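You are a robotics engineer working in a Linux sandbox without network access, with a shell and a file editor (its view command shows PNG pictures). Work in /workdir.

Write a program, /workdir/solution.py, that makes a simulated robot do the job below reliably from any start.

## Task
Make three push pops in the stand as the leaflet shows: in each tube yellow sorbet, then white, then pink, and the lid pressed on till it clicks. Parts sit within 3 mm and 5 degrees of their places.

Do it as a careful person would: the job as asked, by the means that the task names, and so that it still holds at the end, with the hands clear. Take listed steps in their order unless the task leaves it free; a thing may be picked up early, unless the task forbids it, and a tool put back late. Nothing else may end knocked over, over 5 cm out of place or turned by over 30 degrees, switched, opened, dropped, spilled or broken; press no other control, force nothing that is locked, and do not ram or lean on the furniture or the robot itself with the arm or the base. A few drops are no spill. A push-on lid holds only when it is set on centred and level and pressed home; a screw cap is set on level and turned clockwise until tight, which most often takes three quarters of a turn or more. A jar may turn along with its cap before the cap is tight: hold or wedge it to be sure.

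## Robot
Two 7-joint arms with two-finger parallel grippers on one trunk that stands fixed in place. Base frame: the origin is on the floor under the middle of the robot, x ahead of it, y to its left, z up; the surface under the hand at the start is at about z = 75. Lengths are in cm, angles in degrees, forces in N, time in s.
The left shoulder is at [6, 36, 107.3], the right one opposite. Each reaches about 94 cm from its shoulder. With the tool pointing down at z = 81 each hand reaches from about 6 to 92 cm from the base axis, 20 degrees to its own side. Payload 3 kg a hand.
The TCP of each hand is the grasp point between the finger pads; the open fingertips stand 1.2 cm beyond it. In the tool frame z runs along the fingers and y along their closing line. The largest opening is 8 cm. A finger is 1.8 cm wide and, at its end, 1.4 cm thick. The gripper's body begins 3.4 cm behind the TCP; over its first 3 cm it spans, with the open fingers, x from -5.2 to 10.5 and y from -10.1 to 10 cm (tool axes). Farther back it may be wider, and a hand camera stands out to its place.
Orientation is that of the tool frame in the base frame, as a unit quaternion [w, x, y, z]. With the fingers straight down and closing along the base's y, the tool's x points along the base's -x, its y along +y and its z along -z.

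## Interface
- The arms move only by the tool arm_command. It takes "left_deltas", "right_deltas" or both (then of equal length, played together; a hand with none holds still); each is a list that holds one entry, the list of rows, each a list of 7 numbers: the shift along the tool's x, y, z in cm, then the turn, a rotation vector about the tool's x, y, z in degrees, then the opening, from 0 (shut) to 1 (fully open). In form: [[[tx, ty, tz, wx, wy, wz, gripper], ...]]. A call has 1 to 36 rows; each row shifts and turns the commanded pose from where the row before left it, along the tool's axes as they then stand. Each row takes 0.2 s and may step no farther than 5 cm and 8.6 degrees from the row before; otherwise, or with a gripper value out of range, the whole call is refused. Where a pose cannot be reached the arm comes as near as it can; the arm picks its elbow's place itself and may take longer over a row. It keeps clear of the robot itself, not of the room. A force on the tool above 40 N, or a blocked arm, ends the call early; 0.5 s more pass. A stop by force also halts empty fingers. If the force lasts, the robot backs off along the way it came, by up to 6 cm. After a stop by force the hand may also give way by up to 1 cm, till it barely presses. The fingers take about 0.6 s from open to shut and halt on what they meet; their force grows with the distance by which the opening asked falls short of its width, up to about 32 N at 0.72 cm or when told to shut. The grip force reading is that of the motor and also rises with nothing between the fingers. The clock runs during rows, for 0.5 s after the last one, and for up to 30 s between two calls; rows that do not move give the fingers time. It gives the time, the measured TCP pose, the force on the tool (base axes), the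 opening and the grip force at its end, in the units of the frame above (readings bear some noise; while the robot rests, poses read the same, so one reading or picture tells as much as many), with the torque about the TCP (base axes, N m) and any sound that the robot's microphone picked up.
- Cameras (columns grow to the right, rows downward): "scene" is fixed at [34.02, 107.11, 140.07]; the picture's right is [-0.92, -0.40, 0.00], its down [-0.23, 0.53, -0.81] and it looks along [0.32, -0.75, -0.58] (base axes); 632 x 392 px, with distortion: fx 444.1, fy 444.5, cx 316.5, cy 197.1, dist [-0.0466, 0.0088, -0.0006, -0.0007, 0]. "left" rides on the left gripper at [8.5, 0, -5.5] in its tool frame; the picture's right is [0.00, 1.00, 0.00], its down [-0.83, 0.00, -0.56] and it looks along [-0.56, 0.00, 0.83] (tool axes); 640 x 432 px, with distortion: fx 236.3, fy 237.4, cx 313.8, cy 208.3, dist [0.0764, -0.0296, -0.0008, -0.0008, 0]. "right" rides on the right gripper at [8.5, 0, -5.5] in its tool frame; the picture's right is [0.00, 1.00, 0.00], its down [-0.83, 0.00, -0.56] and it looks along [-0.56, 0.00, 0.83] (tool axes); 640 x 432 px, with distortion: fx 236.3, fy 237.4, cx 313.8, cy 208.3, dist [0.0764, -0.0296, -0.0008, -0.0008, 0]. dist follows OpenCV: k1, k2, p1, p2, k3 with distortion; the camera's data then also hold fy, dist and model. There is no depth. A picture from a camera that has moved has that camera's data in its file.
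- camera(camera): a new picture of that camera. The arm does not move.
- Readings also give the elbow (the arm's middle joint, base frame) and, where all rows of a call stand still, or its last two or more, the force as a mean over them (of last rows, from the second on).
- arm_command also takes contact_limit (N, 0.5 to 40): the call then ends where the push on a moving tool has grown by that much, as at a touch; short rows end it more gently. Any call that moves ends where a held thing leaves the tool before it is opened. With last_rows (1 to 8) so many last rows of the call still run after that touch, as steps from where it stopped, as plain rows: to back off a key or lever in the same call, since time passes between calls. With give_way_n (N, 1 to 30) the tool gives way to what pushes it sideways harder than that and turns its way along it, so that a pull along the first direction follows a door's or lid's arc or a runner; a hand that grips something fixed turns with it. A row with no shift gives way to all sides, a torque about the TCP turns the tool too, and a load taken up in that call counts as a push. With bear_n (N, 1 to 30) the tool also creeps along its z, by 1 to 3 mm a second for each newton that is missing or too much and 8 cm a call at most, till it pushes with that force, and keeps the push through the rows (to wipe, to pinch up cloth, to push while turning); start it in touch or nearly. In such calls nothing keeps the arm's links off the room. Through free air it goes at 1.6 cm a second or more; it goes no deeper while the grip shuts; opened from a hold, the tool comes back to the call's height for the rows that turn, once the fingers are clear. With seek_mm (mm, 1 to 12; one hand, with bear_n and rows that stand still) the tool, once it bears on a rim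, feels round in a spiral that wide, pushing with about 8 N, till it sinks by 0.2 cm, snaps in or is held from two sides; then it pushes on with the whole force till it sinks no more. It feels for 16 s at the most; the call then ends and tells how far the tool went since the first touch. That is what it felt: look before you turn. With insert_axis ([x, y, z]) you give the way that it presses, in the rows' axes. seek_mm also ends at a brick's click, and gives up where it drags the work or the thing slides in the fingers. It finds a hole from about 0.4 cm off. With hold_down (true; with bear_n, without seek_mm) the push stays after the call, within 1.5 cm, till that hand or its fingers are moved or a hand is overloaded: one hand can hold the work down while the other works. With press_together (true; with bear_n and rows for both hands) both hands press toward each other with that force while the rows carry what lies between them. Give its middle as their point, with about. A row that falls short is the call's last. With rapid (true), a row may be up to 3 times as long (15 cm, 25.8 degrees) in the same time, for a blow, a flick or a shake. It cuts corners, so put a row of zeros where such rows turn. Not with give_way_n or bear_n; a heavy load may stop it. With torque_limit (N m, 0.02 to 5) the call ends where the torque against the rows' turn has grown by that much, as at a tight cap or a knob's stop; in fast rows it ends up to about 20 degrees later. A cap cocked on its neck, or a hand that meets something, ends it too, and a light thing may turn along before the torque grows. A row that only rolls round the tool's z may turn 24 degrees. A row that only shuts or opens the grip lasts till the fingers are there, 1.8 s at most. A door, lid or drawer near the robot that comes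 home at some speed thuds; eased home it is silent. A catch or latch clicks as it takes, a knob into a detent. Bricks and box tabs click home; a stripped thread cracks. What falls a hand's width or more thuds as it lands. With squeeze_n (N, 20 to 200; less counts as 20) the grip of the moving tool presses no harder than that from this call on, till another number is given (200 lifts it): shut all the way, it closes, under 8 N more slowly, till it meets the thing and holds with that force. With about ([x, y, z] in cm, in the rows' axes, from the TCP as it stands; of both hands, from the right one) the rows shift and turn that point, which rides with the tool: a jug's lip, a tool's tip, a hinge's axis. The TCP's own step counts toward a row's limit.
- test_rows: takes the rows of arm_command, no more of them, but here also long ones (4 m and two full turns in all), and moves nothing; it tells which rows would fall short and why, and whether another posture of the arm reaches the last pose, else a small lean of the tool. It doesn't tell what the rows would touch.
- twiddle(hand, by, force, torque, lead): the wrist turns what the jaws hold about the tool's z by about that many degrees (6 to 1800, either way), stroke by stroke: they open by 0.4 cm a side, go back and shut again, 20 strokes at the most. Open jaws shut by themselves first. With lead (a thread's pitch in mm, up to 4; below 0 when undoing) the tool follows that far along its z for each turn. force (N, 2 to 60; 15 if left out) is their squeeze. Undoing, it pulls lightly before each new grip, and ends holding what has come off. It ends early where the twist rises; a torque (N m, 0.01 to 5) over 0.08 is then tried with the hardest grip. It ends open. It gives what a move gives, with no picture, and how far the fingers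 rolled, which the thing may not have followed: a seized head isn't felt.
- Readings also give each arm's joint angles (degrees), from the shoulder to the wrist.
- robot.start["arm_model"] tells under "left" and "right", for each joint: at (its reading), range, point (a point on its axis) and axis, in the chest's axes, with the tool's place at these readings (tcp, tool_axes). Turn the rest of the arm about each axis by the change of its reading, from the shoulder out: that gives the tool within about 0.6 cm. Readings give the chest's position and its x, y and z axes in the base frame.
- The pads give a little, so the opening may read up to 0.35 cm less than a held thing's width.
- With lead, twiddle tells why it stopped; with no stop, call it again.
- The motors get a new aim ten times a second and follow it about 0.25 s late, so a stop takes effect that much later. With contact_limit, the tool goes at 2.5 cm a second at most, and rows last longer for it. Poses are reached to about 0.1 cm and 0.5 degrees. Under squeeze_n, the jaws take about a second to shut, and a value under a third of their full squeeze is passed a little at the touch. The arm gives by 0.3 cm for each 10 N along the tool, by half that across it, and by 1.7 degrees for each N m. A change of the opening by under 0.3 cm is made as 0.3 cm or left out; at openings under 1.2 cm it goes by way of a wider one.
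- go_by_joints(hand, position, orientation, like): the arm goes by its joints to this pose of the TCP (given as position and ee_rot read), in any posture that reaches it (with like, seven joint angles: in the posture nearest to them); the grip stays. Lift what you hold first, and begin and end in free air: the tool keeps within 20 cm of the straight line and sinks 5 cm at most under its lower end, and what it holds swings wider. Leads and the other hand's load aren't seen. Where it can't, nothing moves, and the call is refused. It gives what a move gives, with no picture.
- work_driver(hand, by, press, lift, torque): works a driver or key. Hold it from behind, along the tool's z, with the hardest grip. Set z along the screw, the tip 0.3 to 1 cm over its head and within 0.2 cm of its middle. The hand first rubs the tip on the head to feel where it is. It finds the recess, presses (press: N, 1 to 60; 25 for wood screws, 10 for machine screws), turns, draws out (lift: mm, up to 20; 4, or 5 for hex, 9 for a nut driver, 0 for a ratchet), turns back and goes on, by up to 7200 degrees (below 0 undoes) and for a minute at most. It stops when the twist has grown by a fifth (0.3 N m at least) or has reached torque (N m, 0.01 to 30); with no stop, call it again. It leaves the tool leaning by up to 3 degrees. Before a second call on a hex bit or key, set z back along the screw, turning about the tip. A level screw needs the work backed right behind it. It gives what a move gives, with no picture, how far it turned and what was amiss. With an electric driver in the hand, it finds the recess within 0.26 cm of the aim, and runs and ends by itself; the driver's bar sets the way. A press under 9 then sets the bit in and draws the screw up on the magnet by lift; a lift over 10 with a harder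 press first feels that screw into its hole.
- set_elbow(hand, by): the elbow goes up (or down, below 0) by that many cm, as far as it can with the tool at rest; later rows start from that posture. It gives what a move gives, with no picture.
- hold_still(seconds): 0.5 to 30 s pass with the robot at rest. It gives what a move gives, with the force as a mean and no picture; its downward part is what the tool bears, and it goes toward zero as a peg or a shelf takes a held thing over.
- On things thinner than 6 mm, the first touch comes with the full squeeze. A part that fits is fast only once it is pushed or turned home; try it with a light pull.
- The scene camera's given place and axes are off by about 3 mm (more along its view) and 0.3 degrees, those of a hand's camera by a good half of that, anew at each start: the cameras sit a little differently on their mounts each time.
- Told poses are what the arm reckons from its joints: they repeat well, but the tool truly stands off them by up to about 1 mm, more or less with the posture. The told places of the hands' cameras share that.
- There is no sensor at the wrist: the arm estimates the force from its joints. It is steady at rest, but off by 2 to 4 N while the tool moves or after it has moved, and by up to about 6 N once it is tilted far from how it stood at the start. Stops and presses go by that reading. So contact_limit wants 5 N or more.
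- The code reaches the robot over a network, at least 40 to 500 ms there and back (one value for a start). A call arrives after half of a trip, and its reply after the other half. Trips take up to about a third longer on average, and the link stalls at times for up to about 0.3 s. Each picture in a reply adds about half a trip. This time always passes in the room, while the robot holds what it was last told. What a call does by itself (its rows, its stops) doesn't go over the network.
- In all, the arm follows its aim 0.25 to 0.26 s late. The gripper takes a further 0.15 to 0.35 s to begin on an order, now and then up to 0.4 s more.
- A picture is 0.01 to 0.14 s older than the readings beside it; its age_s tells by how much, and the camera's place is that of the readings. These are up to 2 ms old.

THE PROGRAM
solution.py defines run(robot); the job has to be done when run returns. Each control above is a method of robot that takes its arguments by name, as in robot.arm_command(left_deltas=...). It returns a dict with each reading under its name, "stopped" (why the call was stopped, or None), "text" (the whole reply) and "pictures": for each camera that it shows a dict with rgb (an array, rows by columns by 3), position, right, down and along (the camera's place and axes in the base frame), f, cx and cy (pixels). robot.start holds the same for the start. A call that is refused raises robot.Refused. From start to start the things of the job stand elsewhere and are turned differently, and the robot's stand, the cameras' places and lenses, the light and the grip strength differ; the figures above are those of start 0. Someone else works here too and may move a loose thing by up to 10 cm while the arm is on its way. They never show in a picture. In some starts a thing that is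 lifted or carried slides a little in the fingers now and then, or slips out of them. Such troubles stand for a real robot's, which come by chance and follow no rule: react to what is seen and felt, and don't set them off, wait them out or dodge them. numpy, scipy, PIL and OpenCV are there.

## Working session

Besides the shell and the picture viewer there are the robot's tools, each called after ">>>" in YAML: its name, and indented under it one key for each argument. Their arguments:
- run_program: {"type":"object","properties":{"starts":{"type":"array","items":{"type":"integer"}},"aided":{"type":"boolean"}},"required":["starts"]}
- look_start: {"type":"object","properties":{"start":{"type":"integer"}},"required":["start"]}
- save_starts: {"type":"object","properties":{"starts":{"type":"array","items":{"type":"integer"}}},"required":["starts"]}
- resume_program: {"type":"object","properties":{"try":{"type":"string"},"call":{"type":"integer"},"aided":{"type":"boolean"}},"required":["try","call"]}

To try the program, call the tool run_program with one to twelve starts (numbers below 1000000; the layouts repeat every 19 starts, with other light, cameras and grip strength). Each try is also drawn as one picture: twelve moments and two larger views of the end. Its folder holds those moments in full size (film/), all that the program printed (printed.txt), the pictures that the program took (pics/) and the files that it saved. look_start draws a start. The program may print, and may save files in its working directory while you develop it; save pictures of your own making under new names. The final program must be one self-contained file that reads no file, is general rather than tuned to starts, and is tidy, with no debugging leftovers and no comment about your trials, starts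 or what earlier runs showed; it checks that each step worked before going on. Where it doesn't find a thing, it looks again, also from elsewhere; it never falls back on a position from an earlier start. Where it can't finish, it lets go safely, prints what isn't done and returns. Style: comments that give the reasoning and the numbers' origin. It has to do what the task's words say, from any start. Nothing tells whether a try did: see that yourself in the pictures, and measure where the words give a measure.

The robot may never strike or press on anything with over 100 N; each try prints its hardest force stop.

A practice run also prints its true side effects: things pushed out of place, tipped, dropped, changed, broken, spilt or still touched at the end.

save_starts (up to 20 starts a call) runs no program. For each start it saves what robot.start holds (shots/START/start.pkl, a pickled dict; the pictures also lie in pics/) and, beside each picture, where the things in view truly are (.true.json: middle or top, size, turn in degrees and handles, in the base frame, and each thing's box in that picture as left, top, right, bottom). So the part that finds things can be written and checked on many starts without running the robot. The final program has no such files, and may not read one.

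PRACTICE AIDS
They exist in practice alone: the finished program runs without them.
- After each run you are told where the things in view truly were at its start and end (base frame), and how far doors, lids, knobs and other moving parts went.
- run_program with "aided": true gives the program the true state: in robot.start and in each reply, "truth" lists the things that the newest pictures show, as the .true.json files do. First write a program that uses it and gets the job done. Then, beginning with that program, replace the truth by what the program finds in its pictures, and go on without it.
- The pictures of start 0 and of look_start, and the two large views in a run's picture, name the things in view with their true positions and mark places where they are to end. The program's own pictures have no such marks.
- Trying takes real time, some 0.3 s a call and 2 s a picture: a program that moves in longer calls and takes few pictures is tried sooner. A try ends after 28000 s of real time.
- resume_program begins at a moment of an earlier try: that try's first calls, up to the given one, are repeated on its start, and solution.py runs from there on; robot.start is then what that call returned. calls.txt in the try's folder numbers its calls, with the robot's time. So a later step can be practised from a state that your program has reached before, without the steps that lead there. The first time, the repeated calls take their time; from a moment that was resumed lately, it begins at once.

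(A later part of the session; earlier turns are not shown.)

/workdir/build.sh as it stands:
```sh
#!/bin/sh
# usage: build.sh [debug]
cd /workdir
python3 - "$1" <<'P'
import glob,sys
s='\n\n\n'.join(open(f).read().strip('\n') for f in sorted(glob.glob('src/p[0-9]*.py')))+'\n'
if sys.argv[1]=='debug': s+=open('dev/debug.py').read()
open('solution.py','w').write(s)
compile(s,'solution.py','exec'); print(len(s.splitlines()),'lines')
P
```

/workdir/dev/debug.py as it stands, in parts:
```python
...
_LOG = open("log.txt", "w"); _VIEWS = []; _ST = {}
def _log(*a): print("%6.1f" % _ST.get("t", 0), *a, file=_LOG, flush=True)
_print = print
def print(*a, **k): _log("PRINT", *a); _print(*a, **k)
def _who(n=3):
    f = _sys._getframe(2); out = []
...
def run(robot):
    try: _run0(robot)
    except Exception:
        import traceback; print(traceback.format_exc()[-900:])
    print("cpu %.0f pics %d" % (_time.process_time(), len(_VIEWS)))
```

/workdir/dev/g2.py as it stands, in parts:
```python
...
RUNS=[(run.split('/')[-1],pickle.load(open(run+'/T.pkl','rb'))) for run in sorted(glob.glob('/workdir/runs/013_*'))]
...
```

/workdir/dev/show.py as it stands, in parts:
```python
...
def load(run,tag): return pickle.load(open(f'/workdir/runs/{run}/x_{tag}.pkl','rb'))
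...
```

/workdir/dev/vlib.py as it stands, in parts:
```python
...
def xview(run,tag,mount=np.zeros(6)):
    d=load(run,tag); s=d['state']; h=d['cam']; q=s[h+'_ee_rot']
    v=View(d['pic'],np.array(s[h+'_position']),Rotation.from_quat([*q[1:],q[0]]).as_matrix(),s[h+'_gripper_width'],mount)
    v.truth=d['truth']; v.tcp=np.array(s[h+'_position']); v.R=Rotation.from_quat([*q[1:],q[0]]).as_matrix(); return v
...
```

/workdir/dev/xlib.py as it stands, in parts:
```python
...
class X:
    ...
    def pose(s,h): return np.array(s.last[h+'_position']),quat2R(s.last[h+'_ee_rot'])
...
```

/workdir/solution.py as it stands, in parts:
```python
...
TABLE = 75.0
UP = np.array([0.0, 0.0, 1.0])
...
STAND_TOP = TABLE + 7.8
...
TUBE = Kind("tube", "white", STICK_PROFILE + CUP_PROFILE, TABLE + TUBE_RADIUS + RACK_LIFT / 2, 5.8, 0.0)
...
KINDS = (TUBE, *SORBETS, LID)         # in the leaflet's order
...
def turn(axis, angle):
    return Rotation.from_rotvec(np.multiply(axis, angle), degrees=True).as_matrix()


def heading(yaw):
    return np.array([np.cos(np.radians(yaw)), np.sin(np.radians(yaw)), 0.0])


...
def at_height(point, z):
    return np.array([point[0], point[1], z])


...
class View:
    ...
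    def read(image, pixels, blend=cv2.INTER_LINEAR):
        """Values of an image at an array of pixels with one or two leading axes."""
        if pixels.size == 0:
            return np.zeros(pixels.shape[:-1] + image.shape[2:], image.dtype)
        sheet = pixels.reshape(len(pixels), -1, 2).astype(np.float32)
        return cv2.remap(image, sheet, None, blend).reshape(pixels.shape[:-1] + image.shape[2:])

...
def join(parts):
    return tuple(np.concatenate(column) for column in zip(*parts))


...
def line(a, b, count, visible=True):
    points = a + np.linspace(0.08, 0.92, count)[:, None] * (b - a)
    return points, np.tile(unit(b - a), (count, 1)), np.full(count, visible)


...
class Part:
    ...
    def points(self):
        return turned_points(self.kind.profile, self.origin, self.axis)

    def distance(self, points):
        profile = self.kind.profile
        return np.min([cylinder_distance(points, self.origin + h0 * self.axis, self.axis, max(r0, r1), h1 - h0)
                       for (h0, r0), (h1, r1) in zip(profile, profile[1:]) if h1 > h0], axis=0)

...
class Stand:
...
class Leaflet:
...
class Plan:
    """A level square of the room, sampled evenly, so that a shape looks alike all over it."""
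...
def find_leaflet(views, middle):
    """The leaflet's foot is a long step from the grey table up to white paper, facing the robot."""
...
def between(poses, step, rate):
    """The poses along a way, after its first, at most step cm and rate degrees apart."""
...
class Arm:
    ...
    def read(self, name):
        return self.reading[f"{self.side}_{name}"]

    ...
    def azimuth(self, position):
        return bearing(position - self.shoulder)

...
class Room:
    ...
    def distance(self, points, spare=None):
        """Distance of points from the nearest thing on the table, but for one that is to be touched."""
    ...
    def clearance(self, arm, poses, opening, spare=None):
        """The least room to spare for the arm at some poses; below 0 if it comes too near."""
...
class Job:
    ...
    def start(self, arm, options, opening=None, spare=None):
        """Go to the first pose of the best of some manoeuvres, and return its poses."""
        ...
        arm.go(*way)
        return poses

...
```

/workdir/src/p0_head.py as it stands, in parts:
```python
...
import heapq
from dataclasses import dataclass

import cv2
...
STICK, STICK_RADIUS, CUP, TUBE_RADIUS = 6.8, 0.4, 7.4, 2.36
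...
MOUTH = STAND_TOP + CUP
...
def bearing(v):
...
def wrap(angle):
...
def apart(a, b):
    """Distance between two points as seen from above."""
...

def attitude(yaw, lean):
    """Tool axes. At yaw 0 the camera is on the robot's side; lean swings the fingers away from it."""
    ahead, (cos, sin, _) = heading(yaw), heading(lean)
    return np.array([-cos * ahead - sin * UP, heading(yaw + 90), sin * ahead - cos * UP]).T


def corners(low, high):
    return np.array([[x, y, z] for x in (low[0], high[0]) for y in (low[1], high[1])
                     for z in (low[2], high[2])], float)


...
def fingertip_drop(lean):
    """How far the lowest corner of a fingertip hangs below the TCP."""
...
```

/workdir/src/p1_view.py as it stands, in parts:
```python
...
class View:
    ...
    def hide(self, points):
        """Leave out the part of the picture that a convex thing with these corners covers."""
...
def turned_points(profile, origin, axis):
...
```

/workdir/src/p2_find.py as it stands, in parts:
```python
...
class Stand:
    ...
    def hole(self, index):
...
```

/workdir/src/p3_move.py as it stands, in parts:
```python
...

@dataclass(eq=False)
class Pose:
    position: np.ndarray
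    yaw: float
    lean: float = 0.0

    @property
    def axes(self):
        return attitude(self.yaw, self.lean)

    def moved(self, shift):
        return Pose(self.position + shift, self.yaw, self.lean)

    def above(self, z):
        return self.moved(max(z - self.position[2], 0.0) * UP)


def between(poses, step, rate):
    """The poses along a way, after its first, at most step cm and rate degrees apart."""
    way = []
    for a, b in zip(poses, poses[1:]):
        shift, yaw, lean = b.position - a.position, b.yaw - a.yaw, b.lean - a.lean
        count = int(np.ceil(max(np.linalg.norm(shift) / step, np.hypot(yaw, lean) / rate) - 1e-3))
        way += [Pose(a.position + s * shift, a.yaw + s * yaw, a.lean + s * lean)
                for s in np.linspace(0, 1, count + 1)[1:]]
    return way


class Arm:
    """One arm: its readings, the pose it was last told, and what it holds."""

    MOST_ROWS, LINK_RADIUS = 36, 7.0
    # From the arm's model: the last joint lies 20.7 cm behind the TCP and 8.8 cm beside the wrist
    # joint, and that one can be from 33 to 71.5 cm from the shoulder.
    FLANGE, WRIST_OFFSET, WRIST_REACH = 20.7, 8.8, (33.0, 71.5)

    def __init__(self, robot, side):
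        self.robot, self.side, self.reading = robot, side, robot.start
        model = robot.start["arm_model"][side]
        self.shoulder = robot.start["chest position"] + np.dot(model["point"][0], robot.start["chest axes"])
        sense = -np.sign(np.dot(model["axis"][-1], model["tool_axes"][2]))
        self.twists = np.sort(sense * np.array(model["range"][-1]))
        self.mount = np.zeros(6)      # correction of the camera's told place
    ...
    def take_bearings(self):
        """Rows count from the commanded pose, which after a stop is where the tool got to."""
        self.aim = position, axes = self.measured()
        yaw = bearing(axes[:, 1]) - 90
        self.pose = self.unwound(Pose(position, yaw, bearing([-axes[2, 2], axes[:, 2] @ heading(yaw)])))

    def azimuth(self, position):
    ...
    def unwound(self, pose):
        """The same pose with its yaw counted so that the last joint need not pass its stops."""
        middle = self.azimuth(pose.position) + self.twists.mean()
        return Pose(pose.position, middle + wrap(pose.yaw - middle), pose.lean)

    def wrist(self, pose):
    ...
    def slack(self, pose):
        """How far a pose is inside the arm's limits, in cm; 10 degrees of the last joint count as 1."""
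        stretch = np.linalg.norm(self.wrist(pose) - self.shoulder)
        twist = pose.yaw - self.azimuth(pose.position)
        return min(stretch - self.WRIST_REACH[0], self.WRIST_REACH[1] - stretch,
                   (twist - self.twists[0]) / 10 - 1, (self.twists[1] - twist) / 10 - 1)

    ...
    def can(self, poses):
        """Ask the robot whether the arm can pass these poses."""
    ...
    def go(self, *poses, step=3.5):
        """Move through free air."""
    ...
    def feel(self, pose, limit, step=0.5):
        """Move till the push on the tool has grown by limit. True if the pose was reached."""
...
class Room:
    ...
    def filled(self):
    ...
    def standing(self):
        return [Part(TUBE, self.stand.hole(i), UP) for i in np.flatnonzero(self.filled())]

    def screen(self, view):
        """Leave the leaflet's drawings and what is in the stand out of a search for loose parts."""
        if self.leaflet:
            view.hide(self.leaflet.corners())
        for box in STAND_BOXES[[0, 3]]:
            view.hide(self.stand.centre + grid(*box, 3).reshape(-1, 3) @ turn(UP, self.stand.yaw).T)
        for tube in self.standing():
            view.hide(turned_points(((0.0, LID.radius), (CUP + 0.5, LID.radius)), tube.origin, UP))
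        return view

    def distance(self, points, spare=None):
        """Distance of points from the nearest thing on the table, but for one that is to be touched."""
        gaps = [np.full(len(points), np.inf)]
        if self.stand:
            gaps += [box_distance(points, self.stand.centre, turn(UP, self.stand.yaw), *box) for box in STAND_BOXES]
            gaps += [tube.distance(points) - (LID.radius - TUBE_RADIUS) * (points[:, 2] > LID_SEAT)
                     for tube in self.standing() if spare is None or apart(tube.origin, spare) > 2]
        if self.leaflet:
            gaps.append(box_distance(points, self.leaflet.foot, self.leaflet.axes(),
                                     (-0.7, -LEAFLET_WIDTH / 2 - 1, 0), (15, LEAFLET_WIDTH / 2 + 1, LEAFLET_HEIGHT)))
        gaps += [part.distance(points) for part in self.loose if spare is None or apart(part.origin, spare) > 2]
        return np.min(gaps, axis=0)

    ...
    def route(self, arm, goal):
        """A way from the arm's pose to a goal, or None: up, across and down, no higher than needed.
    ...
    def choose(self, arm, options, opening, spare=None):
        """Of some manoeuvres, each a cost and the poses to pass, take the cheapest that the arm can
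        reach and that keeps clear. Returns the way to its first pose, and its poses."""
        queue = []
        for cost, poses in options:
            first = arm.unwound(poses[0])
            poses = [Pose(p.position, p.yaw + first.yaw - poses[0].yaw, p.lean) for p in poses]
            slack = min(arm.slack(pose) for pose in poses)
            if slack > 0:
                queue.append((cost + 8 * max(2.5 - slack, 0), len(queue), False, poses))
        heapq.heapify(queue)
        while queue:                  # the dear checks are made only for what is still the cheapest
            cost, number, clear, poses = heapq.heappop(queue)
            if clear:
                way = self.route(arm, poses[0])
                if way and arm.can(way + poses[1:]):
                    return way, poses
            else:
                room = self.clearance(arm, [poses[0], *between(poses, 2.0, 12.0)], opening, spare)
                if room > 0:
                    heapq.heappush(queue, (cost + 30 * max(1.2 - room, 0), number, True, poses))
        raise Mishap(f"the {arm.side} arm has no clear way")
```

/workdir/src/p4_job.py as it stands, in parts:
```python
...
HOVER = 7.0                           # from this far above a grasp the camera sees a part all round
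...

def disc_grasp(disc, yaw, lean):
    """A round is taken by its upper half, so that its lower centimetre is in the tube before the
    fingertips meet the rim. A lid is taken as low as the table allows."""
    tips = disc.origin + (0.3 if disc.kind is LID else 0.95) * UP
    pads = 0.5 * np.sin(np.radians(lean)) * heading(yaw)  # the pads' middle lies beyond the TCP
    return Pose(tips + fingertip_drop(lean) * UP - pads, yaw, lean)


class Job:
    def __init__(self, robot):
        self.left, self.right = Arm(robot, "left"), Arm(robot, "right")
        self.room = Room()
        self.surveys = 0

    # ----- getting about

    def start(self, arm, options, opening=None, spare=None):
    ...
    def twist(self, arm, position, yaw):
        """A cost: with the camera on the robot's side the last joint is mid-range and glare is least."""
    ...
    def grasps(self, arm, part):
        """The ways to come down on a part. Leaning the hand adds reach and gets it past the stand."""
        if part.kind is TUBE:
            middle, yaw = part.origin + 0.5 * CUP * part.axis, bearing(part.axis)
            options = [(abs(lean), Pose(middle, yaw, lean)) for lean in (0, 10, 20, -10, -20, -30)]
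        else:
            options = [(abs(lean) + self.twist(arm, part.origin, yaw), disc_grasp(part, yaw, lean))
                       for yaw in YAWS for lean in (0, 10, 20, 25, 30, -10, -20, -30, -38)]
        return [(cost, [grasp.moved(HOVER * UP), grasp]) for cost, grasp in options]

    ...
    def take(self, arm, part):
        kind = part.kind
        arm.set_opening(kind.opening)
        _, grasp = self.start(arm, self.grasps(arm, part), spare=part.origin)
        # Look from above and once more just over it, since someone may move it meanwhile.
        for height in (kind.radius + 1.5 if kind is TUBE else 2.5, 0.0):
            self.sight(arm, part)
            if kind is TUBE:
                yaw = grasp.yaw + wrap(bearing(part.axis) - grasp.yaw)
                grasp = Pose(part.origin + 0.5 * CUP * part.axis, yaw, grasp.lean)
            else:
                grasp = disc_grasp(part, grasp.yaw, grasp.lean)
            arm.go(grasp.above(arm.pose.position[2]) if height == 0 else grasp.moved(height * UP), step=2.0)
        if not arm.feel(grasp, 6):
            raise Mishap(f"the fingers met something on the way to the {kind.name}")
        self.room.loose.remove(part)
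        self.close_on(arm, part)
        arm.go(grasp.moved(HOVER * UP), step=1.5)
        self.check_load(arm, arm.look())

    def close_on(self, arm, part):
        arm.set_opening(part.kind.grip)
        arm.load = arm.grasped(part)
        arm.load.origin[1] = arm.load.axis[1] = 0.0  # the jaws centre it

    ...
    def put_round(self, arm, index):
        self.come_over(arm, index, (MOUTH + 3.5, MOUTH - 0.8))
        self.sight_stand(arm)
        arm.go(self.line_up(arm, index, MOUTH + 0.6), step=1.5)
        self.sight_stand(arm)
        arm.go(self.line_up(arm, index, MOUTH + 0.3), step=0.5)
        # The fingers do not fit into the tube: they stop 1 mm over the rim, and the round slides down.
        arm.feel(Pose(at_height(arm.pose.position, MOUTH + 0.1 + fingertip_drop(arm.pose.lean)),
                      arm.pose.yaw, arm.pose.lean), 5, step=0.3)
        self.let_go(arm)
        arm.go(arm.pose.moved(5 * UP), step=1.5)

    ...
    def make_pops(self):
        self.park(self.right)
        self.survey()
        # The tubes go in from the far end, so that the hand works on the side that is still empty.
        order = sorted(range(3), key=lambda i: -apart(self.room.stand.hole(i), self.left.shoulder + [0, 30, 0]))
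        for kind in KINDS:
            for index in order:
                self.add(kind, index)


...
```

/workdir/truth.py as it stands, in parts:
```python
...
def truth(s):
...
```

```bash
cd /workdir && python3 - <<'E'
p=open('dev/debug.py').read()
p=p.replace('''def _log(*a): print("%6.1f" % _ST.get("t", 0), *a, file=_LOG, flush=True)
_print = print
''','''_print = print
def _log(*a): _print("%6.1f" % _ST.get("t", 0), *a, file=_LOG, flush=True)
''')
open('dev/debug.py','w').write(p)
E
cat > dev/leaf.py <<'E'
from g2 import *
out={}
for r,T in RUNS:
    V=[xview(r,t) for t in ('s0','s1','s2')]; st=[t for t in T if 'stand' in t['name']][0]
    L=find_leaflet(V,np.array(st['centre'])); out[int(r.split('start')[1])]=(L.foot,L.yaw); print(r,st['centre'],L)
pickle.dump(out,open('leaf.pkl','wb'))
E
cd dev && python3 leaf.py
cat > dry.py <<'E'
"""Kinematic dry run with perception replaced by the truth."""
import sys,pickle,os,time,numpy as np
sys.path.insert(0,'/workdir'); from truth import truth
os.makedirs('/tmp/dry',exist_ok=True); LEAF=pickle.load(open('/workdir/dev/leaf.pkl','rb')); os.chdir('/tmp/dry')
exec(compile(open('/workdir/solution.py').read(),'solution.py','exec'))
class Fake:
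    class Refused(Exception): pass
    def __init__(s,n):
        s.start=pickle.load(open(f'/workdir/shots/{n}/start.pkl','rb')); s.st=dict(s.start); s.calls=0
    def arm_command(s,**kw):
        s.calls+=1; st=s.st=dict(s.st)
        for h in ('left','right'):
            for rows in kw.get(h+'_deltas',[]):
                assert 1<=len(rows)<=36
                q=st[h+'_ee_rot']; R=Rotation.from_quat([*q[1:],q[0]]).as_matrix(); p=np.array(st[h+'_position'])
                for r in rows:
                    assert np.linalg.norm(r[:3])<=5 and np.linalg.norm(r[3:6])<=8.6,r
                    p=p+R@r[:3]; R=R@turn(r[3:6],1); st['time']+=max(.2,np.linalg.norm(r[:3])/2.5*('contact_limit' in kw))
                q=Rotation.from_matrix(R).as_quat(); st[h+'_ee_rot']=[q[3],*q[:3]]; st[h+'_position']=p; st[h+'_gripper_width']=r[6]*8 or 5.2; st['time']+=.8
        return st
    def test_rows(s,**kw): return {}
    def camera(s,camera): return dict(pictures={camera:s.start['pictures'][camera]})
KEY={"tube":"pop tube","yellow sorbet":"passion","white sorbet":"coconut","pink sorbet":"raspberry","lid":"lid"}
def survey(self):
    room=self.room; st=[t for t in T if 'stand' in t['name']][0]
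    if room.stand: raise SystemExit('second survey')
    room.stand=Stand(at_height(st['centre'],STAND_TOP),st['yaw'])
    for k in KINDS:
        for t in T:
            if KEY[k.name] in t['name']:
                c=np.array(t['centre']); a=heading(t['yaw']+90)
                room.loose.append(Part(k,c-.3*a,a) if k is TUBE else Part(k,at_height(c,k.rests_at),UP))
    room.leaflet=Leaflet(*LEAF[N%19]) if N%19 in LEAF else Leaflet(np.array([max(82,max(p.origin[0] for p in room.loose if abs(p.origin[1]-st['centre'][1])<22)+5),st['centre'][1],75.]),0)
    plan=Plan([58,36],60,TABLE,.5); P=plan.points.reshape(-1,3); ok=(room.distance(P+UP)>2.5)&(P[:,0]>33)&(P[:,1]<86)&(P[:,1]>-15)
    room.bare=plan,ndimage.distance_transform_edt(ok.reshape(plan.points.shape[:2]))*plan.step
Job.survey=survey; Job.sight=lambda s,a,p:None; Job.check_load=lambda s,a,v:None; Job.sight_stand=lambda s,a:None
Job.check_pop=lambda s,a,i:None
_ch=Room.choose
def choose(s,arm,options,opening,spare=None):
    w,p=_ch(s,arm,options,opening,spare); who=sys._getframe(2).f_code.co_name
    if who in('take','come_over','regrasp_tube','hand_over'):
        g=p[-1] if who!='regrasp_tube' else p[2]
        OUT.append('%s%s%.0f/%.0f%s'%(arm.side[0]*(arm.side=='right'),{'take':'T','come_over':'>','regrasp_tube':'R(%.0f,%.0f)'%tuple(g.position[:2]),'hand_over':'H'}[who],g.yaw-arm.azimuth(g.position),g.lean,'!%.1f'%c if (c:=s.clearance(arm,[p[0],*between(p,2,12)],opening,spare))<.8 else ''))
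    return w,p
Room.choose=choose
_p=print
for N in map(int,sys.argv[1:]):
    T=truth(N); OUT=[]; r=Fake(N); t0=time.time()
    print=lambda *a,**k: OUT.append('['+' '.join(map(str,a))+']') if not str(a[0]).startswith(('  lid','cpu')) else None
    try: run(r)
    except SystemExit as e: OUT.append(str(e))
    _p(N,'t %.0f calls %d cpu %.0f'%(r.st['time'],r.calls,time.time()-t0),*[o for o in OUT if not (o[0] in 'T>' and o.endswith('/0') and abs(float(o[1:].split('/')[0]))<50)])
E
cd /workdir && ./build.sh debug && python3 dev/dry.py 0 1 2 3 4 5 6 7 8 9 10 11 12 13 14 15 16 17 18
```

```text
013_start1 [55.5, 27.2, 78.9] Leaflet(foot=array([82.5, 27.7, 75. ]), yaw=np.float64(-4.0))
013_start13 [59.1, 26.0, 78.9] Leaflet(foot=array([83.6, 25.5, 75. ]), yaw=np.float64(0.0))
013_start16 [64.1, 25.7, 78.9] Leaflet(foot=array([87.1, 18.2, 75. ]), yaw=np.float64(0.0))
013_start18 [48.8, 38.9, 78.9] Leaflet(foot=array([79.8, 26.9, 75. ]), yaw=np.float64(-2.0))
013_start3 [50.0, 28.5, 78.9] Leaflet(foot=array([83. , 25.5, 75. ]), yaw=np.float64(0.0))
013_start4 [64.5, 33.1, 78.9] Leaflet(foot=array([93. , 34.1, 75. ]), yaw=np.float64(3.0))
013_start5 [59.0, 29.9, 78.9] Leaflet(foot=array([88. , 30.4, 75. ]), yaw=np.float64(-3.0))
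013_start6 [63.9, 24.9, 78.9] Leaflet(foot=array([91.4, 27.9, 75. ]), yaw=np.float64(0.0))
013_start7 [57.9, 26.7, 78.9] Leaflet(foot=array([83.4, 24.7, 75. ]), yaw=np.float64(0.0))
013_start8 [55.4, 26.0, 78.9] Leaflet(foot=array([81.4, 25. , 75. ]), yaw=np.float64(6.0))
1381 lines
0 t 304 calls 173 cpu 8 T-16/0!0.5 R(50,73)0/-48 >-44/42 T-21/0!0.5 R(50,73)0/-48 >82/42 R(50,73)0/-48 >74/42 >-44/-0 >-38/-0 >-31/-0 >-44/-0 >-38/-0 >-31/-0 >-44/-0 >-38/-0 T-6/10 >-31/10 >-14/-0 [lid for place 2: the right arm has no clear way] second survey
1 t 351 calls 194 cpu 8 T-4/0!0.5 R(50,73)-0/-48 >-58/42 T-11/0!0.5 R(50,73)-0/-48 >-52/42 R(50,69)0/-48 >-45/42 T23/-10 >32/-10 >23/-0
2 t 82 calls 42 cpu 2 T-35/0!0.5 R(51,66)-0/-48 >-90/42 R(54,69)-0/-48 >-60/42 [tube for place 1: the right arm has no clear way] second survey
3 t 366 calls 194 cpu 8 T1/0!0.5 R(50,73)0/-48 >-164/42 R(54,69)0/-48 >-128/42 R(54,69)0/-48 >-138/42 >16/-0 >7/-0 >-3/-0 >16/-0 >7/-0 >-3/-0 >16/-0 >7/-0 >-3/-0 T-1/-10 >-14/-10 >-23/-0 >27/-0
4 t 347 calls 194 cpu 8 T-13/0!0.5 R(60,56)0/-48 >-83/42 T-18/10!0.0 R(60,56)0/-48 >-37/42 T-23/20 R(60,59)-0/-48 >-51/42 >-83/-0 >-82/-0 >-81/-0 >-83/-0 >-82/-0 >-81/-0 >-83/-0 >-82/-0 >-81/-0 T-70/0 >-53/-0 >-52/-0 T-30/0!0.1 >-51/-0
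5 t 349 calls 194 cpu 7 T-12/0!0.5 R(54,66)0/-48 >-59/42 T-18/0!0.5 R(54,66)0/-48 >-39/42!0.7 R(57,66)-0/-48 >86/42 >-59/-0 >-54/-0 >-49/-0 >-59/-0 >-54/-0 >-49/-0 >-59/-0 T-2/10 >-55/10 T3/10 >-49/10 >-29/-0 T-29/-10 >-9/-10 T-17/25 >-79/25
6 t 360 calls 194 cpu 11 T-16/0!0.5 R(57,59)-0/-48 >30/42 T-21/0!0.5 R(57,59)-0/-48 >-6/42 R(57,63)-0/-48 >-13/42 T-2/10 >30/10 T3/10 >24/10 T-7/10 >17/10 T-2/30 >30/30 T2/30 >24/30 T7/30 >17/30 T-136/10 >0/10
7 t 377 calls 207 cpu 11 T-4/0!0.5 R(51,63)0/-48 >20/42 T-10/0!0.5 R(55,68)27/-48 >-48/42 R(54,66)0/-48 >-56/42 T-1/10 >12/10 T3/20 >4/20 T-12/-10 >-10/-10 rT-32/10 rH0/10
8 t 355 calls 191 cpu 12 T-5/0!0.5 R(50,73)0/-48 >37/42 T-11/0!0.5 R(50,73)0/-48 >-121/42 R(50,69)0/-48 >-129/42 T92/0 >22/-0 >14/-0 >6/-0 >22/-0 >14/-0 >6/-0 >22/-0 >14/-0 >6/-0 T-23/-10 >-8/-10 >-16/-0 rT9/30 [lid for place 1: the right arm has no clear way] second survey
9 t 351 calls 194 cpu 7 T-41/0!0.5 R(51,60)-0/-48 >-165/42 T-45/0!0.5 R(54,66)-0/-48 >-84/42 R(54,69)0/-48 >-62/42 >-14/-0 >-24/-0 >-31/-0 >-14/-0 >-24/-0 >-31/-0 >-14/-0 >-24/-0 >-31/-0 T-21/-10 >15/-10 T2/-10 >6/-10 >-1/-0
10 t 351 calls 194 cpu 11 T-22/0!0.5 R(51,60)0/-48 >19/42 T-28/0!0.5 R(50,69)0/-48 >-34/42 R(55,71)27/-48 >-42/42 T-4/10 >19/10 T21/10 >11/10 T1/10 >3/10 T0/-20 >48/-20 T3/-10 >-19/-10 T-7/0!0.4
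11 t 351 calls 194 cpu 7 T-37/0!0.5 R(46,65)27/-48 >-65/42 T-42/0!0.5 R(47,76)0/-48 >-58/42 R(51,74)27/-48 >-51/42 T-5/10 >-21/10 T22/-10 >25/-10 T-35/10 >9/10
12 t 173 calls 88 cpu 4 T-17/0!0.5 R(51,56)-0/-48 >-150/42 T-22/0!0.5 R(51,56)-0/-48 >-114/42 R(54,66)0/-48 >-124/42 >30/-0 >21/-0 [yellow sorbet for place 1: the left arm has no clear way] [yellow sorbet for place 1: the left arm has no clear way] [yellow sorbet for place 1: the left arm has no clear way] [yellow sorbet for place 1: the left arm has no clear way] [yellow sorbet for place 1: the left arm has no clear way] [yellow sorbet for place 1: the left arm has no clear way] [Not done: the yellow sorbet could not be put in place 1]
13 t 353 calls 194 cpu 8 T-7/0!0.5 R(51,56)-0/-48 >-84/42 T-13/0!0.5 R(51,56)-0/-48 >-38/42 R(54,63)0/-48 >68/42 >-84/-0 >-83/-0 >-82/-0 >-84/-0 >-83/-0 >-82/-0 >-84/-0 >-83/-0 >-82/-0 T57/-30 >-39/-30 T-91/10 >-38/10 >-52/-0
14 t 169 calls 88 cpu 4 T-15/0!0.5 R(42,74)27/-48 >-64/42 T-22/0!0.5 R(42,74)27/-48 >75/42 R(42,74)27/-48 >95/42 >-64/0 >-60/0 [yellow sorbet for place 1: the left arm has no clear way] [yellow sorbet for place 1: the left arm has no clear way] [yellow sorbet for place 1: the left arm has no clear way] [yellow sorbet for place 1: the left arm has no clear way] [yellow sorbet for place 1: the left arm has no clear way] [yellow sorbet for place 1: the left arm has no clear way] [Not done: the yellow sorbet could not be put in place 1]
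15 t 349 calls 194 cpu 10 T-0/0!0.5 R(50,69)0/-48 >41/42 R(50,69)-0/-48 >-57/42 R(54,66)0/-48 >-66/42 T4/-20 >-19/-20 T1/-10 >-12/-10
16 t 350 calls 194 cpu 10 T-2/0!0.5 R(57,59)-0/-48 >10/42 R(57,49)0/-48 >-27/42 R(57,63)0/-48 >-34/42 >10/-0 >3/-0 >-4/-0 >10/-0 >3/-0 >-4/-0 >10/-0 T-0/10 >3/10 T4/20 >-4/20 T-31/-10 >40/-10 T-29/-10 >-27/-10 T7/0!0.8 >26/-0
17 t 360 calls 194 cpu 8 T-42/0!0.5 R(45,74)27/-48 >67/42 T-47/0!0.5 R(47,76)0/-48 >-72/42 T-52/0 R(47,76)0/-48 >-91/42 >67/0 >64/0 >59/0 >67/0 >64/0 >59/0 >67/-0 >64/0 >59/0 T-13/0!0.6 T24/0!0.4 >34/-0 >29/-0
18 t 107 calls 53 cpu 4 T-55/0!0.5 R(45,71)27/-48 >82/42 T-59/0!0.5 R(46,65)27/-48 >-85/42!0.7 T-62/0 R(50,73)0/-48 [tube for place 3: the left arm has no clear way] [tube for place 3: the left arm has no clear way] [tube for place 3: the left arm has no clear way] [tube for place 3: the left arm has no clear way] [tube for place 3: the left arm has no clear way] [tube for place 3: the left arm has no clear way] [Not done: the tube could not be put in place 3]
```

```bash
cd /workdir && cat > dev/why.py <<'E'
import sys
src=open('/workdir/dev/dry.py').read()
a=src.index('_p=print')
exec(src[:a])
_ch2=Room.choose
def choose2(s,arm,options,opening,spare=None):
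    try: return _ch(s,arm,options,opening,spare)
    except Mishap:
        rows=[]
        for cost,poses in options:
            f=arm.unwound(poses[0]); poses=[Pose(p.position,p.yaw+f.yaw-poses[0].yaw,p.lean) for p in poses]
            sl=min(arm.slack(p) for p in poses)
            if sl>-3:
                c=s.clearance(arm,[poses[0],*between(poses,2,12)],opening,spare)
                rows.append((min(sl,c),'tw %.0f lean %.0f slack %.1f clear %.1f route %s'%(poses[0].yaw-arm.azimuth(poses[0].position),poses[-1].lean,sl,c,bool(s.route(arm,poses[0])))))
        _print(N,arm.side,sys._getframe(1).f_code.co_name,sys._getframe(2).f_code.co_name,len(options),options and options[0][1][-1].position,'from',arm.pose); [_print('    ',r) for _,r in sorted(rows)[::-1][:5]]
        raise SystemExit
Room.choose=choose2
for N in map(int,sys.argv[1:]):
    T=truth(N); OUT=[]; r=Fake(N); print=lambda *a,**k:None
    try: run(r)
    except SystemExit: pass
E
python3 dev/why.py 0 2 7 12 14 18
```

```text
0 left fetch add 216 [77.2 41.9 76.5] from Pose(position=array([63.41, 42.99, 94.7 ]), yaw=np.float64(-7.000000000000014), lean=np.float64(-1.1267545526689872e-13))
     tw -5 lean -10 slack 4.5 clear -0.1 route True
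     tw 10 lean -10 slack 4.5 clear -0.3 route True
     tw -20 lean -10 slack 4.7 clear -0.3 route True
     tw 10 lean 0 slack 8.0 clear -0.6 route True
     tw 25 lean 0 slack 8.0 clear -0.9 route True
2 left fetch add 6 [66.43 48.45 78.  ] from Pose(position=array([ 43.81,  32.55, 105.11]), yaw=np.float64(0.11459106246550732), lean=np.float64(-0.22918258329634994))
     tw -30 lean 10 slack 13.9 clear -0.6 route True
     tw -30 lean 0 slack 13.9 clear -0.8 route True
     tw -30 lean 20 slack 13.9 clear -0.9 route True
     tw -30 lean -20 slack 11.5 clear -0.9 route True
     tw -30 lean -30 slack 8.0 clear -1.1 route True
7 left fetch add 216 [43.7 34.1 76.5] from Pose(position=array([57.47, 34.19, 96.74]), yaw=np.float64(1.999999999999993), lean=np.float64(20.000000000000057))
     tw 3 lean -10 slack -0.2 clear 2.1 route True
     tw -12 lean -10 slack -0.3 clear 1.7 route True
     tw 18 lean -10 slack -0.4 clear 1.8 route True
     tw -27 lean -10 slack -0.6 clear 0.5 route True
     tw 3 lean -20 slack 3.7 clear -0.6 route True
12 left start come_over 24 [45.96 38.74 91.55] from Pose(position=array([ 54.2 , -12.  ,  84.55]), yaw=np.float64(-45.0), lean=np.float64(0.0))
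     tw -199 lean -0 slack -1.4 clear 2.0 route True
     tw -184 lean -0 slack -1.4 clear 1.2 route True
     tw -169 lean -0 slack -1.4 clear 1.3 route True
     tw -154 lean -0 slack -1.4 clear 1.2 route True
     tw -139 lean -0 slack -1.4 clear 2.0 route True
14 left start come_over 24 [45.6  29.13 91.55] from Pose(position=array([49.6 , -8.9 , 84.55]), yaw=np.float64(-45.0), lean=np.float64(0.0))
     tw -175 lean 0 slack -1.2 clear 4.1 route True
     tw -160 lean 0 slack -1.2 clear 4.4 route True
     tw -190 lean 0 slack -1.2 clear 3.8 route True
     tw -205 lean 0 slack -1.2 clear 2.0 route False
     tw -145 lean 0 slack -1.2 clear 4.5 route True
18 left start come_over 24 [41.29 39.69 88.4 ] from Pose(position=array([50.32, 72.56, 89.41]), yaw=np.float64(39.52412238907703), lean=np.float64(-48.0))
     tw -102 lean 42 slack -0.4 clear -0.2 route True
     tw -162 lean 42 slack 3.7 clear -0.9 route True
     tw -117 lean 42 slack 2.9 clear -1.8 route True
     tw 123 lean 42 slack -1.4 clear -1.9 route False
     tw 108 lean 42 slack 0.1 clear -1.9 route True
```

```bash
cd /workdir && python3 - <<'E'
p=open('src/p0_head.py').read()
a=p.index('def attitude'); b=p.index('def corners')
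p=p[:a]+'''def attitude(yaw, lean, roll=0.0):
    """Tool axes. With all angles 0 the fingers point down and the camera is on the robot's side.
    Lean swings the fingers away from the camera's side; roll tips their closing line."""
    return Rotation.from_euler("ZYX", [yaw, -lean, roll], degrees=True).as_matrix() * [-1, 1, -1]


'''+p[b:]
open('src/p0_head.py','w').write(p)
p=open('src/p3_move.py').read()
a=p.index('@dataclass(eq=False)\nclass Pose'); b=p.index('class Arm')
p=p[:a]+'''@dataclass(eq=False)
class Pose:
    position: np.ndarray
    yaw: float
    lean: float = 0.0
    roll: float = 0.0

    @property
    def angles(self):
        return np.array([self.yaw, self.lean, self.roll])

    @cached_property
    def axes(self):
        return attitude(*self.angles)

    def moved(self, shift):
        return replace(self, position=self.position + shift)

    def at(self, z):
        return replace(self, position=at_height(self.position, z))

    def above(self, z):
        return self.at(max(z, self.position[2]))


def between(poses, step, rate):
    """The poses along a way, after its first, at most step cm and rate degrees apart."""
    way = []
    for a, b in zip(poses, poses[1:]):
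        shift, swing = b.position - a.position, b.angles - a.angles
        count = int(np.ceil(max(np.linalg.norm(shift) / step, np.linalg.norm(swing) / rate) - 1e-3))
        way += [Pose(a.position + s * shift, *(a.angles + s * swing)) for s in np.linspace(0, 1, count + 1)[1:]]
    return way


'''+p[b:]
p=p.replace('''        yaw = bearing(axes[:, 1]) - 90
        self.pose = self.unwound(Pose(position, yaw, bearing([-axes[2, 2], axes[:, 2] @ heading(yaw)])))
''','''        yaw, pitch, roll = Rotation.from_matrix(axes * [-1, 1, -1]).as_euler("ZYX", degrees=True)
        self.pose = self.unwound(Pose(position, yaw, -pitch, roll))
''')
p=p.replace("return Pose(pose.position, middle + wrap(pose.yaw - middle), pose.lean)","return replace(pose, yaw=middle + wrap(pose.yaw - middle))")
p=p.replace("poses = [Pose(p.position, p.yaw + first.yaw - poses[0].yaw, p.lean) for p in poses]","poses = [replace(pose, yaw=pose.yaw + first.yaw - poses[0].yaw) for pose in poses]")
open('src/p3_move.py','w').write(p)
p=open('src/p0_head.py').read()
p=p.replace("from dataclasses import dataclass\n","from dataclasses import dataclass, replace\nfrom functools import cached_property\n")
open('src/p0_head.py','w').write(p)
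E
./build.sh && cat >> solution.py <<'E'

def run(robot):
    R=attitude(30,20); a=heading(30); assert np.allclose(R[:,2],np.sin(np.radians(20))*a-np.cos(np.radians(20))*UP)
    L,Rt=Arm(robot,'left'),Arm(robot,'right')
    Rt.go(Pose(Rt.shoulder+[38,0,0],0)); L.go(Pose(np.array([56,36,100.]),0))
    for z in (77,89,96):
        for tw,lean in ((0,0),(0,-20),(0,15),(0,30),(0,42),(-60,42),(-90,42),(90,42),(-120,42),(-90,0),(-180,0)):
            lo,hi=22,56
            while hi-lo>1.1:
                r=(lo+hi)/2; p=Pose(np.array([6+r,36,z]),tw,lean)
                if L.can([Pose(np.array([60,36,z+4]),tw,lean),p]): hi=r
                else: lo=r
            p=Pose(np.array([6+hi,36,z]),tw,lean); q=p.moved([-2,0,0])
            t=robot.test_rows(**L.rows(between([L.pose,Pose(np.array([60,36,z+4]),tw,lean),q],30,30)))['text']
            print(z,tw,lean,'r %.0f wrist %.1f'%(hi,np.linalg.norm(L.wrist(p)-L.shoulder)),t[t.find('short'):][:150].replace('\n',' '),file=open('o.txt','a'))
E
```

```text
1311 lines
```

>>> run_program:
  starts: [0]
  aided: true

```text
start 0: the program ran to its end; ended at 52 s after 200 calls; force stops 0; side effects: none; picture: runs/015_start0/film.png
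truly, at the start (base frame, cm): push pop stand middle [58.9, 37.0, 78.9], turned 53.0 degrees; push pop tube middle [72.1, 70.2, 78.0], turned -90.0 degrees; passion fruit sorbet round middle [59.9, 10.7, 76.5], turned -67.0 degrees; coconut sorbet round middle [66.3, 13.4, 76.5], turned -67.0 degrees; raspberry sorbet round middle [72.8, 16.1, 76.5], turned -67.0 degrees; push pop tube middle [72.1, 63.0, 78.0], turned -90.0 degrees; passion fruit sorbet round middle [62.6, 4.3, 76.5], turned -67.0 degrees; coconut sorbet round middle [69.0, 7.0, 76.5], turned -67.0 degrees; raspberry sorbet round middle [75.5, 9.7, 76.5], turned -67.0 degrees; push pop tube middle [72.1, 55.8, 78.0], turned -90.0 degrees; passion fruit sorbet round middle [65.2, -2.2, 76.5], turned -67.0 degrees; coconut sorbet round middle [71.7, 0.5, 76.5], turned -67.0 degrees; raspberry sorbet round middle [78.2, 3.2, 76.5], turned -67.0 degrees; push pop lid middle [85.2, 61.9, 75.7], turned -67.0 degrees; push pop lid middle [50.0, 58.2, 75.7], turned 122.0 degrees; push pop lid middle [77.2, 41.9, 75.7], turned 82.0 degrees
truly, at the end (base frame, cm): push pop stand middle [58.9, 37.0, 78.9], turned 53.0 degrees; push pop tube middle [72.1, 70.2, 78.0], turned -90.0 degrees; passion fruit sorbet round middle [59.9, 10.7, 76.5], turned -67.0 degrees; coconut sorbet round middle [66.3, 13.4, 76.5], turned -67.0 degrees; raspberry sorbet round middle [72.8, 16.1, 76.5], turned -67.0 degrees; push pop tube middle [72.1, 63.0, 78.0], turned -90.0 degrees; passion fruit sorbet round middle [62.6, 4.3, 76.5], turned -67.0 degrees; coconut sorbet round middle [69.0, 7.0, 76.5], turned -67.0 degrees; raspberry sorbet round middle [75.5, 9.7, 76.5], turned -67.0 degrees; push pop tube middle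 [72.1, 55.8, 78.0], turned -90.0 degrees; passion fruit sorbet round middle [65.2, -2.2, 76.5], turned -67.0 degrees; coconut sorbet round middle [71.7, 0.5, 76.5], turned -67.0 degrees; raspberry sorbet round middle [78.2, 3.2, 76.5], turned -67.0 degrees; push pop lid middle [85.2, 61.9, 75.7], turned -67.0 degrees; push pop lid middle [50.0, 58.2, 75.7], turned 122.0 degrees; push pop lid middle [77.2, 41.9, 75.7], turned 82.0 degrees
```

```bash
cd /workdir && cut -c1-150 runs/015_start0/o.txt
```

```text
77 0 0 r 23 wrist 17.2 h
77 0 -20 r 23 wrist 23.2 h
77 0 15 r 23 wrist 15.6 short: row 3 (row 3: the arm would meet the robot's body; short by 2.1 cm and 0.0 degrees; no clear posture reaches the last p
77 0 30 r 25 wrist 18.3 short: row 3 (row 3: the arm would meet the robot's body; short by 2.0 cm and 0.0 degrees; no clear posture reaches the last p
77 0 42 r 38 wrist 27.2 short: row 3 (row 3: joint 5 at its end (1 is at the shoulder); short by 1.0 cm and 0.0 degrees; no clear posture reaches the 
77 -60 42 r 23 wrist 17.2 short: row 5 (row 5: the arm would meet the robot's body; short by 0.8 cm and 0.0 degrees; no clear posture reaches the last
77 -90 42 r 23 wrist 22.0 h
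77 90 42 r 23 wrist 22.0 h
77 -120 42 r 23 wrist 26.9 h
77 -90 0 r 23 wrist 17.2 h
77 -180 0 r 23 wrist 17.2 h
89 0 0 r 26 wrist 17.6 short: row 2 (row 2: joint 4 at its end (1 is at the shoulder); short by 1.8 cm and 0.0 degrees; another posture of the arm rea
89 0 -20 r 23 wrist 22.3 h
89 0 15 r 30 wrist 16.7 short: row 2 (row 2: joint 4 at its end (1 is at the shoulder); short by 2.3 cm and 0.0 degrees; another posture of the arm re
89 0 30 r 39 wrist 21.6 short: row 2 (row 2: joint 4 at its end (1 is at the shoulder); short by 1.9 cm and 0.0 degrees; another posture of the arm re
89 0 42 r 29 wrist 12.6 short: row 3 (row 3: joint 4, 5 at its end (1 is at the shoulder); short by 1.8 cm and 0.0 degrees; no clear posture reaches t
89 -60 42 r 29 wrist 17.0 short: row 4 (row 4: joint 4 at its end (1 is at the shoulder); short by 2.7 cm and 0.0 degrees; another posture of the arm 
89 -90 42 r 23 wrist 18.7 h
89 90 42 r 23 wrist 18.7 short: row 6 (row 6: joint 2, 4 at its end (1 is at the shoulder); short by 1.0 cm and 0.0 degrees; no clear posture reaches 
89 -120 42 r 23 wrist 24.9 h
89 -90 0 r 26 wrist 17.6 short: row 4 (row 4: joint 4 at its end (1 is at the shoulder); short by 1.8 cm and 0.0 degrees; another posture of the arm r
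89 -180 0 r 28 wrist 19.7 short: row 7 (row 7: joint 4, 7 at its end (1 is at the shoulder); short by 2.1 cm and 0.0 degrees; another posture of the a
96 0 0 r 24 wrist 18.0 short: row 3 (row 3: joint 2, 4 at its end (1 is at the shoulder); short by 1.2 cm and 0.0 degrees; no clear posture reaches th
96 0 -20 r 23 wrist 24.6 h
96 0 15 r 29 wrist 16.9 short: row 2 (row 2: joint 4 at its end (1 is at the shoulder); short by 2.7 cm and 0.0 degrees; another posture of the arm re
96 0 30 r 35 wrist 16.9 short: row 2 (row 2: joint 4 at its end (1 is at the shoulder); short by 1.8 cm and 0.0 degrees; another posture of the arm re
96 0 42 r 27 wrist 7.2 short: row 3 (row 3: joint 4, 5 at its end (1 is at the shoulder); short by 1.4 cm and 0.0 degrees; no clear posture reaches th
96 -60 42 r 29 wrist 17.1 short: row 4 (row 4: joint 4 at its end (1 is at the shoulder); short by 2.8 cm and 0.0 degrees; another posture of the arm 
96 -90 42 r 23 wrist 19.8 h
96 90 42 r 23 wrist 19.8 short: row 6 (row 6: joint 2, 4 at its end (1 is at the shoulder); short by 1.0 cm and 0.0 degrees; another posture of the ar
96 -120 42 r 23 wrist 26.2 h
96 -90 0 r 24 wrist 18.0 short: row 5 (row 5: joint 2, 4 at its end (1 is at the shoulder); short by 1.2 cm and 0.0 degrees; no clear posture reaches 
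96 -180 0 r 25 wrist 18.9 short: row 8 (row 8: the arm would meet the robot's body; short by 1.0 cm and 0.0 degrees; no clear posture reaches the last
```

```bash
cd /workdir && python3 - <<'E'
p=open('src/p3_move.py').read()
p=p.replace("can be from 33 to 71.5 cm","can be from 24 to 71.5 cm").replace("(33.0, 71.5)","(24.0, 71.5)")
p=p.replace('''        """How far a pose is inside the arm's limits, in cm; 10 degrees of the last joint count as 1."""''','''        """How far a pose is inside the arm's limits: in cm of stretch, with 3 cm of folding or
        10 degrees of the last joint counting as much as 1."""''')
p=p.replace("return min(stretch - self.WRIST_REACH[0], self","return min((stretch - self.WRIST_REACH[0]) / 3, self")
p=p.replace('''            gaps += [tube.distance(points) - (LID.radius - TUBE_RADIUS) * (points[:, 2] > LID_SEAT)
                     for tube in self.standing() if spare is None or apart(tube.origin, spare) > 2]
''','')
p=p.replace('''        gaps += [part.distance(points) for part in self.loose if spare is None or apart(part.origin, spare) > 2]
''','''        gaps += [part.distance(points) for part in self.loose + self.standing()
                 if spare is None or apart(part.origin, spare) > 2]
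''')
p=p.replace('''        return [Part(TUBE, self.stand.hole(i), UP) for i in np.flatnonzero(self.filled())]
''','''        """The tubes in the stand and the lids on them."""
        return [Part(kind, at_height(self.stand.hole(i), z), UP) for i, pop in enumerate(self.pops)
                for kind, z in ((TUBE, STAND_TOP), (LID, LID_SEAT)) if kind in pop]
''')
p=p.replace('''        for tube in self.standing():
            view.hide(turned_points(((0.0, LID.radius), (CUP + 0.5, LID.radius)), tube.origin, UP))
''','''        for part in self.standing():
            view.hide(part.points())
''')
open('src/p3_move.py','w').write(p)
p=open('src/p4_job.py').read()
a=p.index('def disc_grasp'); b=p.index('class Job')
p=p[:a]+'''def grasp_pose(part, yaw, lean, roll=0.0):
    """The pose that brings the pads' middle, 0.5 cm beyond the TCP, onto a part's axis."""
    if part.kind is TUBE:
        yaw += wrap(bearing(part.axis) - yaw)
        return Pose(part.origin + 0.5 * CUP * part.axis - 0.5 * attitude(yaw, lean, roll)[:, 2], yaw, lean, roll)
    # A round is taken by its upper half, so that its lower centimetre is in the tube before the
    # fingertips meet the rim. A lid is taken as low as the table allows.
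    tips = part.origin[2] + (0.3 if part.kind is LID else 0.95)
    return Pose(at_height(part.origin - 0.5 * attitude(yaw, lean)[:, 2], tips + fingertip_drop(lean)), yaw, lean)


'''+p[b:]
a=p.index("        if part.kind is TUBE:\n            middle, yaw"); b=p.index("        return [(cost, [grasp.moved(HOVER")
p=p[:a]+'''        if part.kind is TUBE:
            options = [(abs(lean) + 4 * abs(roll), grasp_pose(part, 0.0, lean, roll))
                       for lean in (0, 10, 20, -10, -20, -30) for roll in (0, 8, -8, 14, -14)]
        else:
            options = [(abs(lean) + self.twist(arm, part.origin, yaw), grasp_pose(part, yaw, lean))
                       for yaw in YAWS for lean in (0, 10, 20, 25, 30, -10, -20, -30, -38)]
'''+p[b:]
a=p.index("            if kind is TUBE:\n                yaw = grasp.yaw"); b=p.index("            arm.go(grasp.above(arm.pose")
p=p[:a]+"            grasp = grasp_pose(part, *grasp.angles)\n"+p[b:]
p=p.replace('''        # The tubes go in from the far end, so that the hand works on the side that is still empty.
        order = sorted(range(3), key=lambda i: -apart(self.room.stand.hole(i), self.left.shoulder + [0, 30, 0]))
''','''        # Near its shoulder the arm has the fewest attitudes to choose from, so that end comes first.
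        order = min((0, 1, 2), (2, 1, 0), key=lambda o: apart(self.room.stand.hole(o[0]), self.left.shoulder))
''')
p=p.replace('''        arm.feel(Pose(at_height(arm.pose.position, MOUTH + 0.1 + fingertip_drop(arm.pose.lean)),
                      arm.pose.yaw, arm.pose.lean), 5, step=0.3)
''','''        arm.feel(arm.pose.at(MOUTH + 0.1 + fingertip_drop(arm.pose.lean)), 5, step=0.3)
''')
p=p.replace('''        arm.load.origin[1] = arm.load.axis[1] = 0.0  # the jaws centre it''','''        arm.load.origin[1] = arm.load.axis[1] = 0.0  # the jaws centre and align it''')
open('src/p4_job.py','w').write(p)
p=open('dev/dry.py').read()
p=p.replace("g.lean,'!","g.lean,('r%.0f'%g.roll if g.roll else '')+('!").replace("<.8 else ''))","<.8 else '')))")
open('dev/dry.py','w').write(p)
E
./build.sh debug && python3 dev/dry.py 0 1 2 3 4 5 6 7 8 9 10 11 12 13 14 15 16 17 18 | sed -E 's/ >-?[0-9]+\/-?0( |$)/ /g; s/ >-?[0-9]+\/-?0( |$)/ /g' | cut -c1-330
```

```text
1389 lines
0 t 303 calls 173 cpu 6 R(50,73)0/-48 >-31/42 R(50,73)0/-48 >-53/42 R(50,73)0/-48 >-59/42 T-6/10 >-44/10 [lid for place 2: the right arm has no clear way] second survey
1 t 347 calls 194 cpu 7 R(50,73)-0/-48 >2/42 R(50,73)-0/-48 >-22/42 R(50,69)0/-48 >-30/42 T23/-10 >-28/-10
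2 t 357 calls 194 cpu 9 R(51,66)-0/-48 >-90/42 T-30/0r-14 R(52,62)27/-48 >-105/42 R(54,69)-0/-48 >-105/42 >-90/0 >-90/0 T-27/-30 >-59/-30 
3 t 349 calls 194 cpu 8 R(50,73)0/-48 >-3/42 R(54,69)-0/-48 >22/42 R(54,69)-0/-48 >31/42
4 t 351 calls 194 cpu 8 R(60,56)0/-48 >-81/42 T-18/10!0.5 R(60,56)0/-48 >-97/42 T-23/20 R(60,59)-0/-48 >-98/42 >-81/-0 >-82/-0 T-70/0 T-30/0!0.3 
5 t 347 calls 194 cpu 6 R(54,66)0/-48 >-49/42 R(54,66)0/-48 >-69/42 R(57,66)-0/-48 >-74/42 >-49/-0 T-2/10 >-55/10 T3/10 >-59/10 T-29/-10 >-9/-10 T-17/25 >-29/25
6 t 359 calls 194 cpu 10 R(57,59)-0/-48 >17/42 R(57,59)-0/-48 >39/42 R(57,63)-0/-48 >45/42 T-2/10 >17/10 T3/10 >24/10 T-7/10 >30/10 T-2/30 >17/30 T2/30 >24/30 T7/30 >30/30 T-136/10 >-13/10
7 t 347 calls 194 cpu 10 R(51,63)0/-48 >4/42 R(55,68)27/-48 >27/42 R(54,66)0/-48 >35/42 T-1/10 >12/10 T3/20 >20/20 T-12/-10 >42/-10 
8 t 341 calls 191 cpu 12 R(50,73)0/-48 >6/42 R(50,73)0/-48 >29/42 R(50,69)0/-48 >37/42 T92/0 T-23/-10 >-24/-10 rT9/30 [lid for place 3: the right arm has no clear way] second survey
9 t 345 calls 194 cpu 7 R(51,60)-0/-48 >-30/42 R(54,66)-0/-48 >-39/42 R(54,69)0/-48 >-47/42 >-14/-0 >-24/-0 T-21/-10 >15/-10 
10 t 347 calls 194 cpu 11 R(51,60)0/-48 >3/42 R(50,69)0/-48 >26/42 R(55,71)27/-48 >34/42 >3/-0 T-4/10 >3/10 T21/10 >11/10 T1/10 >19/10 T0/-20 >-27/-20 T3/-10 >41/-10 T-7/0!0.7 
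11 t 347 calls 194 cpu 7 R(46,65)27/-48 >-5/42 R(47,76)0/-48 >-28/42 R(51,74)27/-48 >-36/42 >-13/-0 T-5/10 >-21/10 T22/-10 >25/-10 T-35/10 >9/10
12 t 360 calls 194 cpu 10 R(51,56)-0/-48 >-169/42 R(51,56)-0/-48 >36/42 R(54,66)0/-48 >45/42
13 t 350 calls 194 cpu 8 R(51,56)-0/-48 >-82/42 R(51,56)-0/-48 >-98/42 R(54,63)0/-48 >-99/42 >-82/-0 >-83/-0 T-91/10 >-53/10 
14 t 355 calls 194 cpu 6 R(42,74)27/-48 >-70/42 R(42,74)27/-48 >-75/42 R(42,74)27/-48 >-79/42 >-55/-0 >-60/-0 T-14/0!0.8 
15 t 348 calls 194 cpu 12 R(50,69)0/-48 >9/42 R(50,69)0/-48 >33/42 R(54,66)0/-48 >41/42 >9/-0 >18/-0 T4/-20 >-20/-20 
16 t 345 calls 194 cpu 10 R(57,59)-0/-48 >-4/42 R(57,49)0/-48 >18/42 R(57,63)-0/-48 >25/42 >3/-0 T-0/10 >3/10 T4/20 >10/20 T-16/0!0.8 T-29/-10 >33/-10 T7/0!0.8 
17 t 361 calls 194 cpu 9 R(47,76)0/-48 >59/42 R(47,76)0/-48 >79/42 T-52/0 R(47,76)0/-48 >82/42 >59/-0 >64/-0 T24/0!0.7 
18 t 382 calls 194 cpu 7 T-55/0 R(45,71)27/-48 >-102/42 T-59/0 R(46,65)27/-48 >-115/42 T-62/0 R(50,73)0/-48 >-113/42 >78/-0 >80/-0 >52/-0
```

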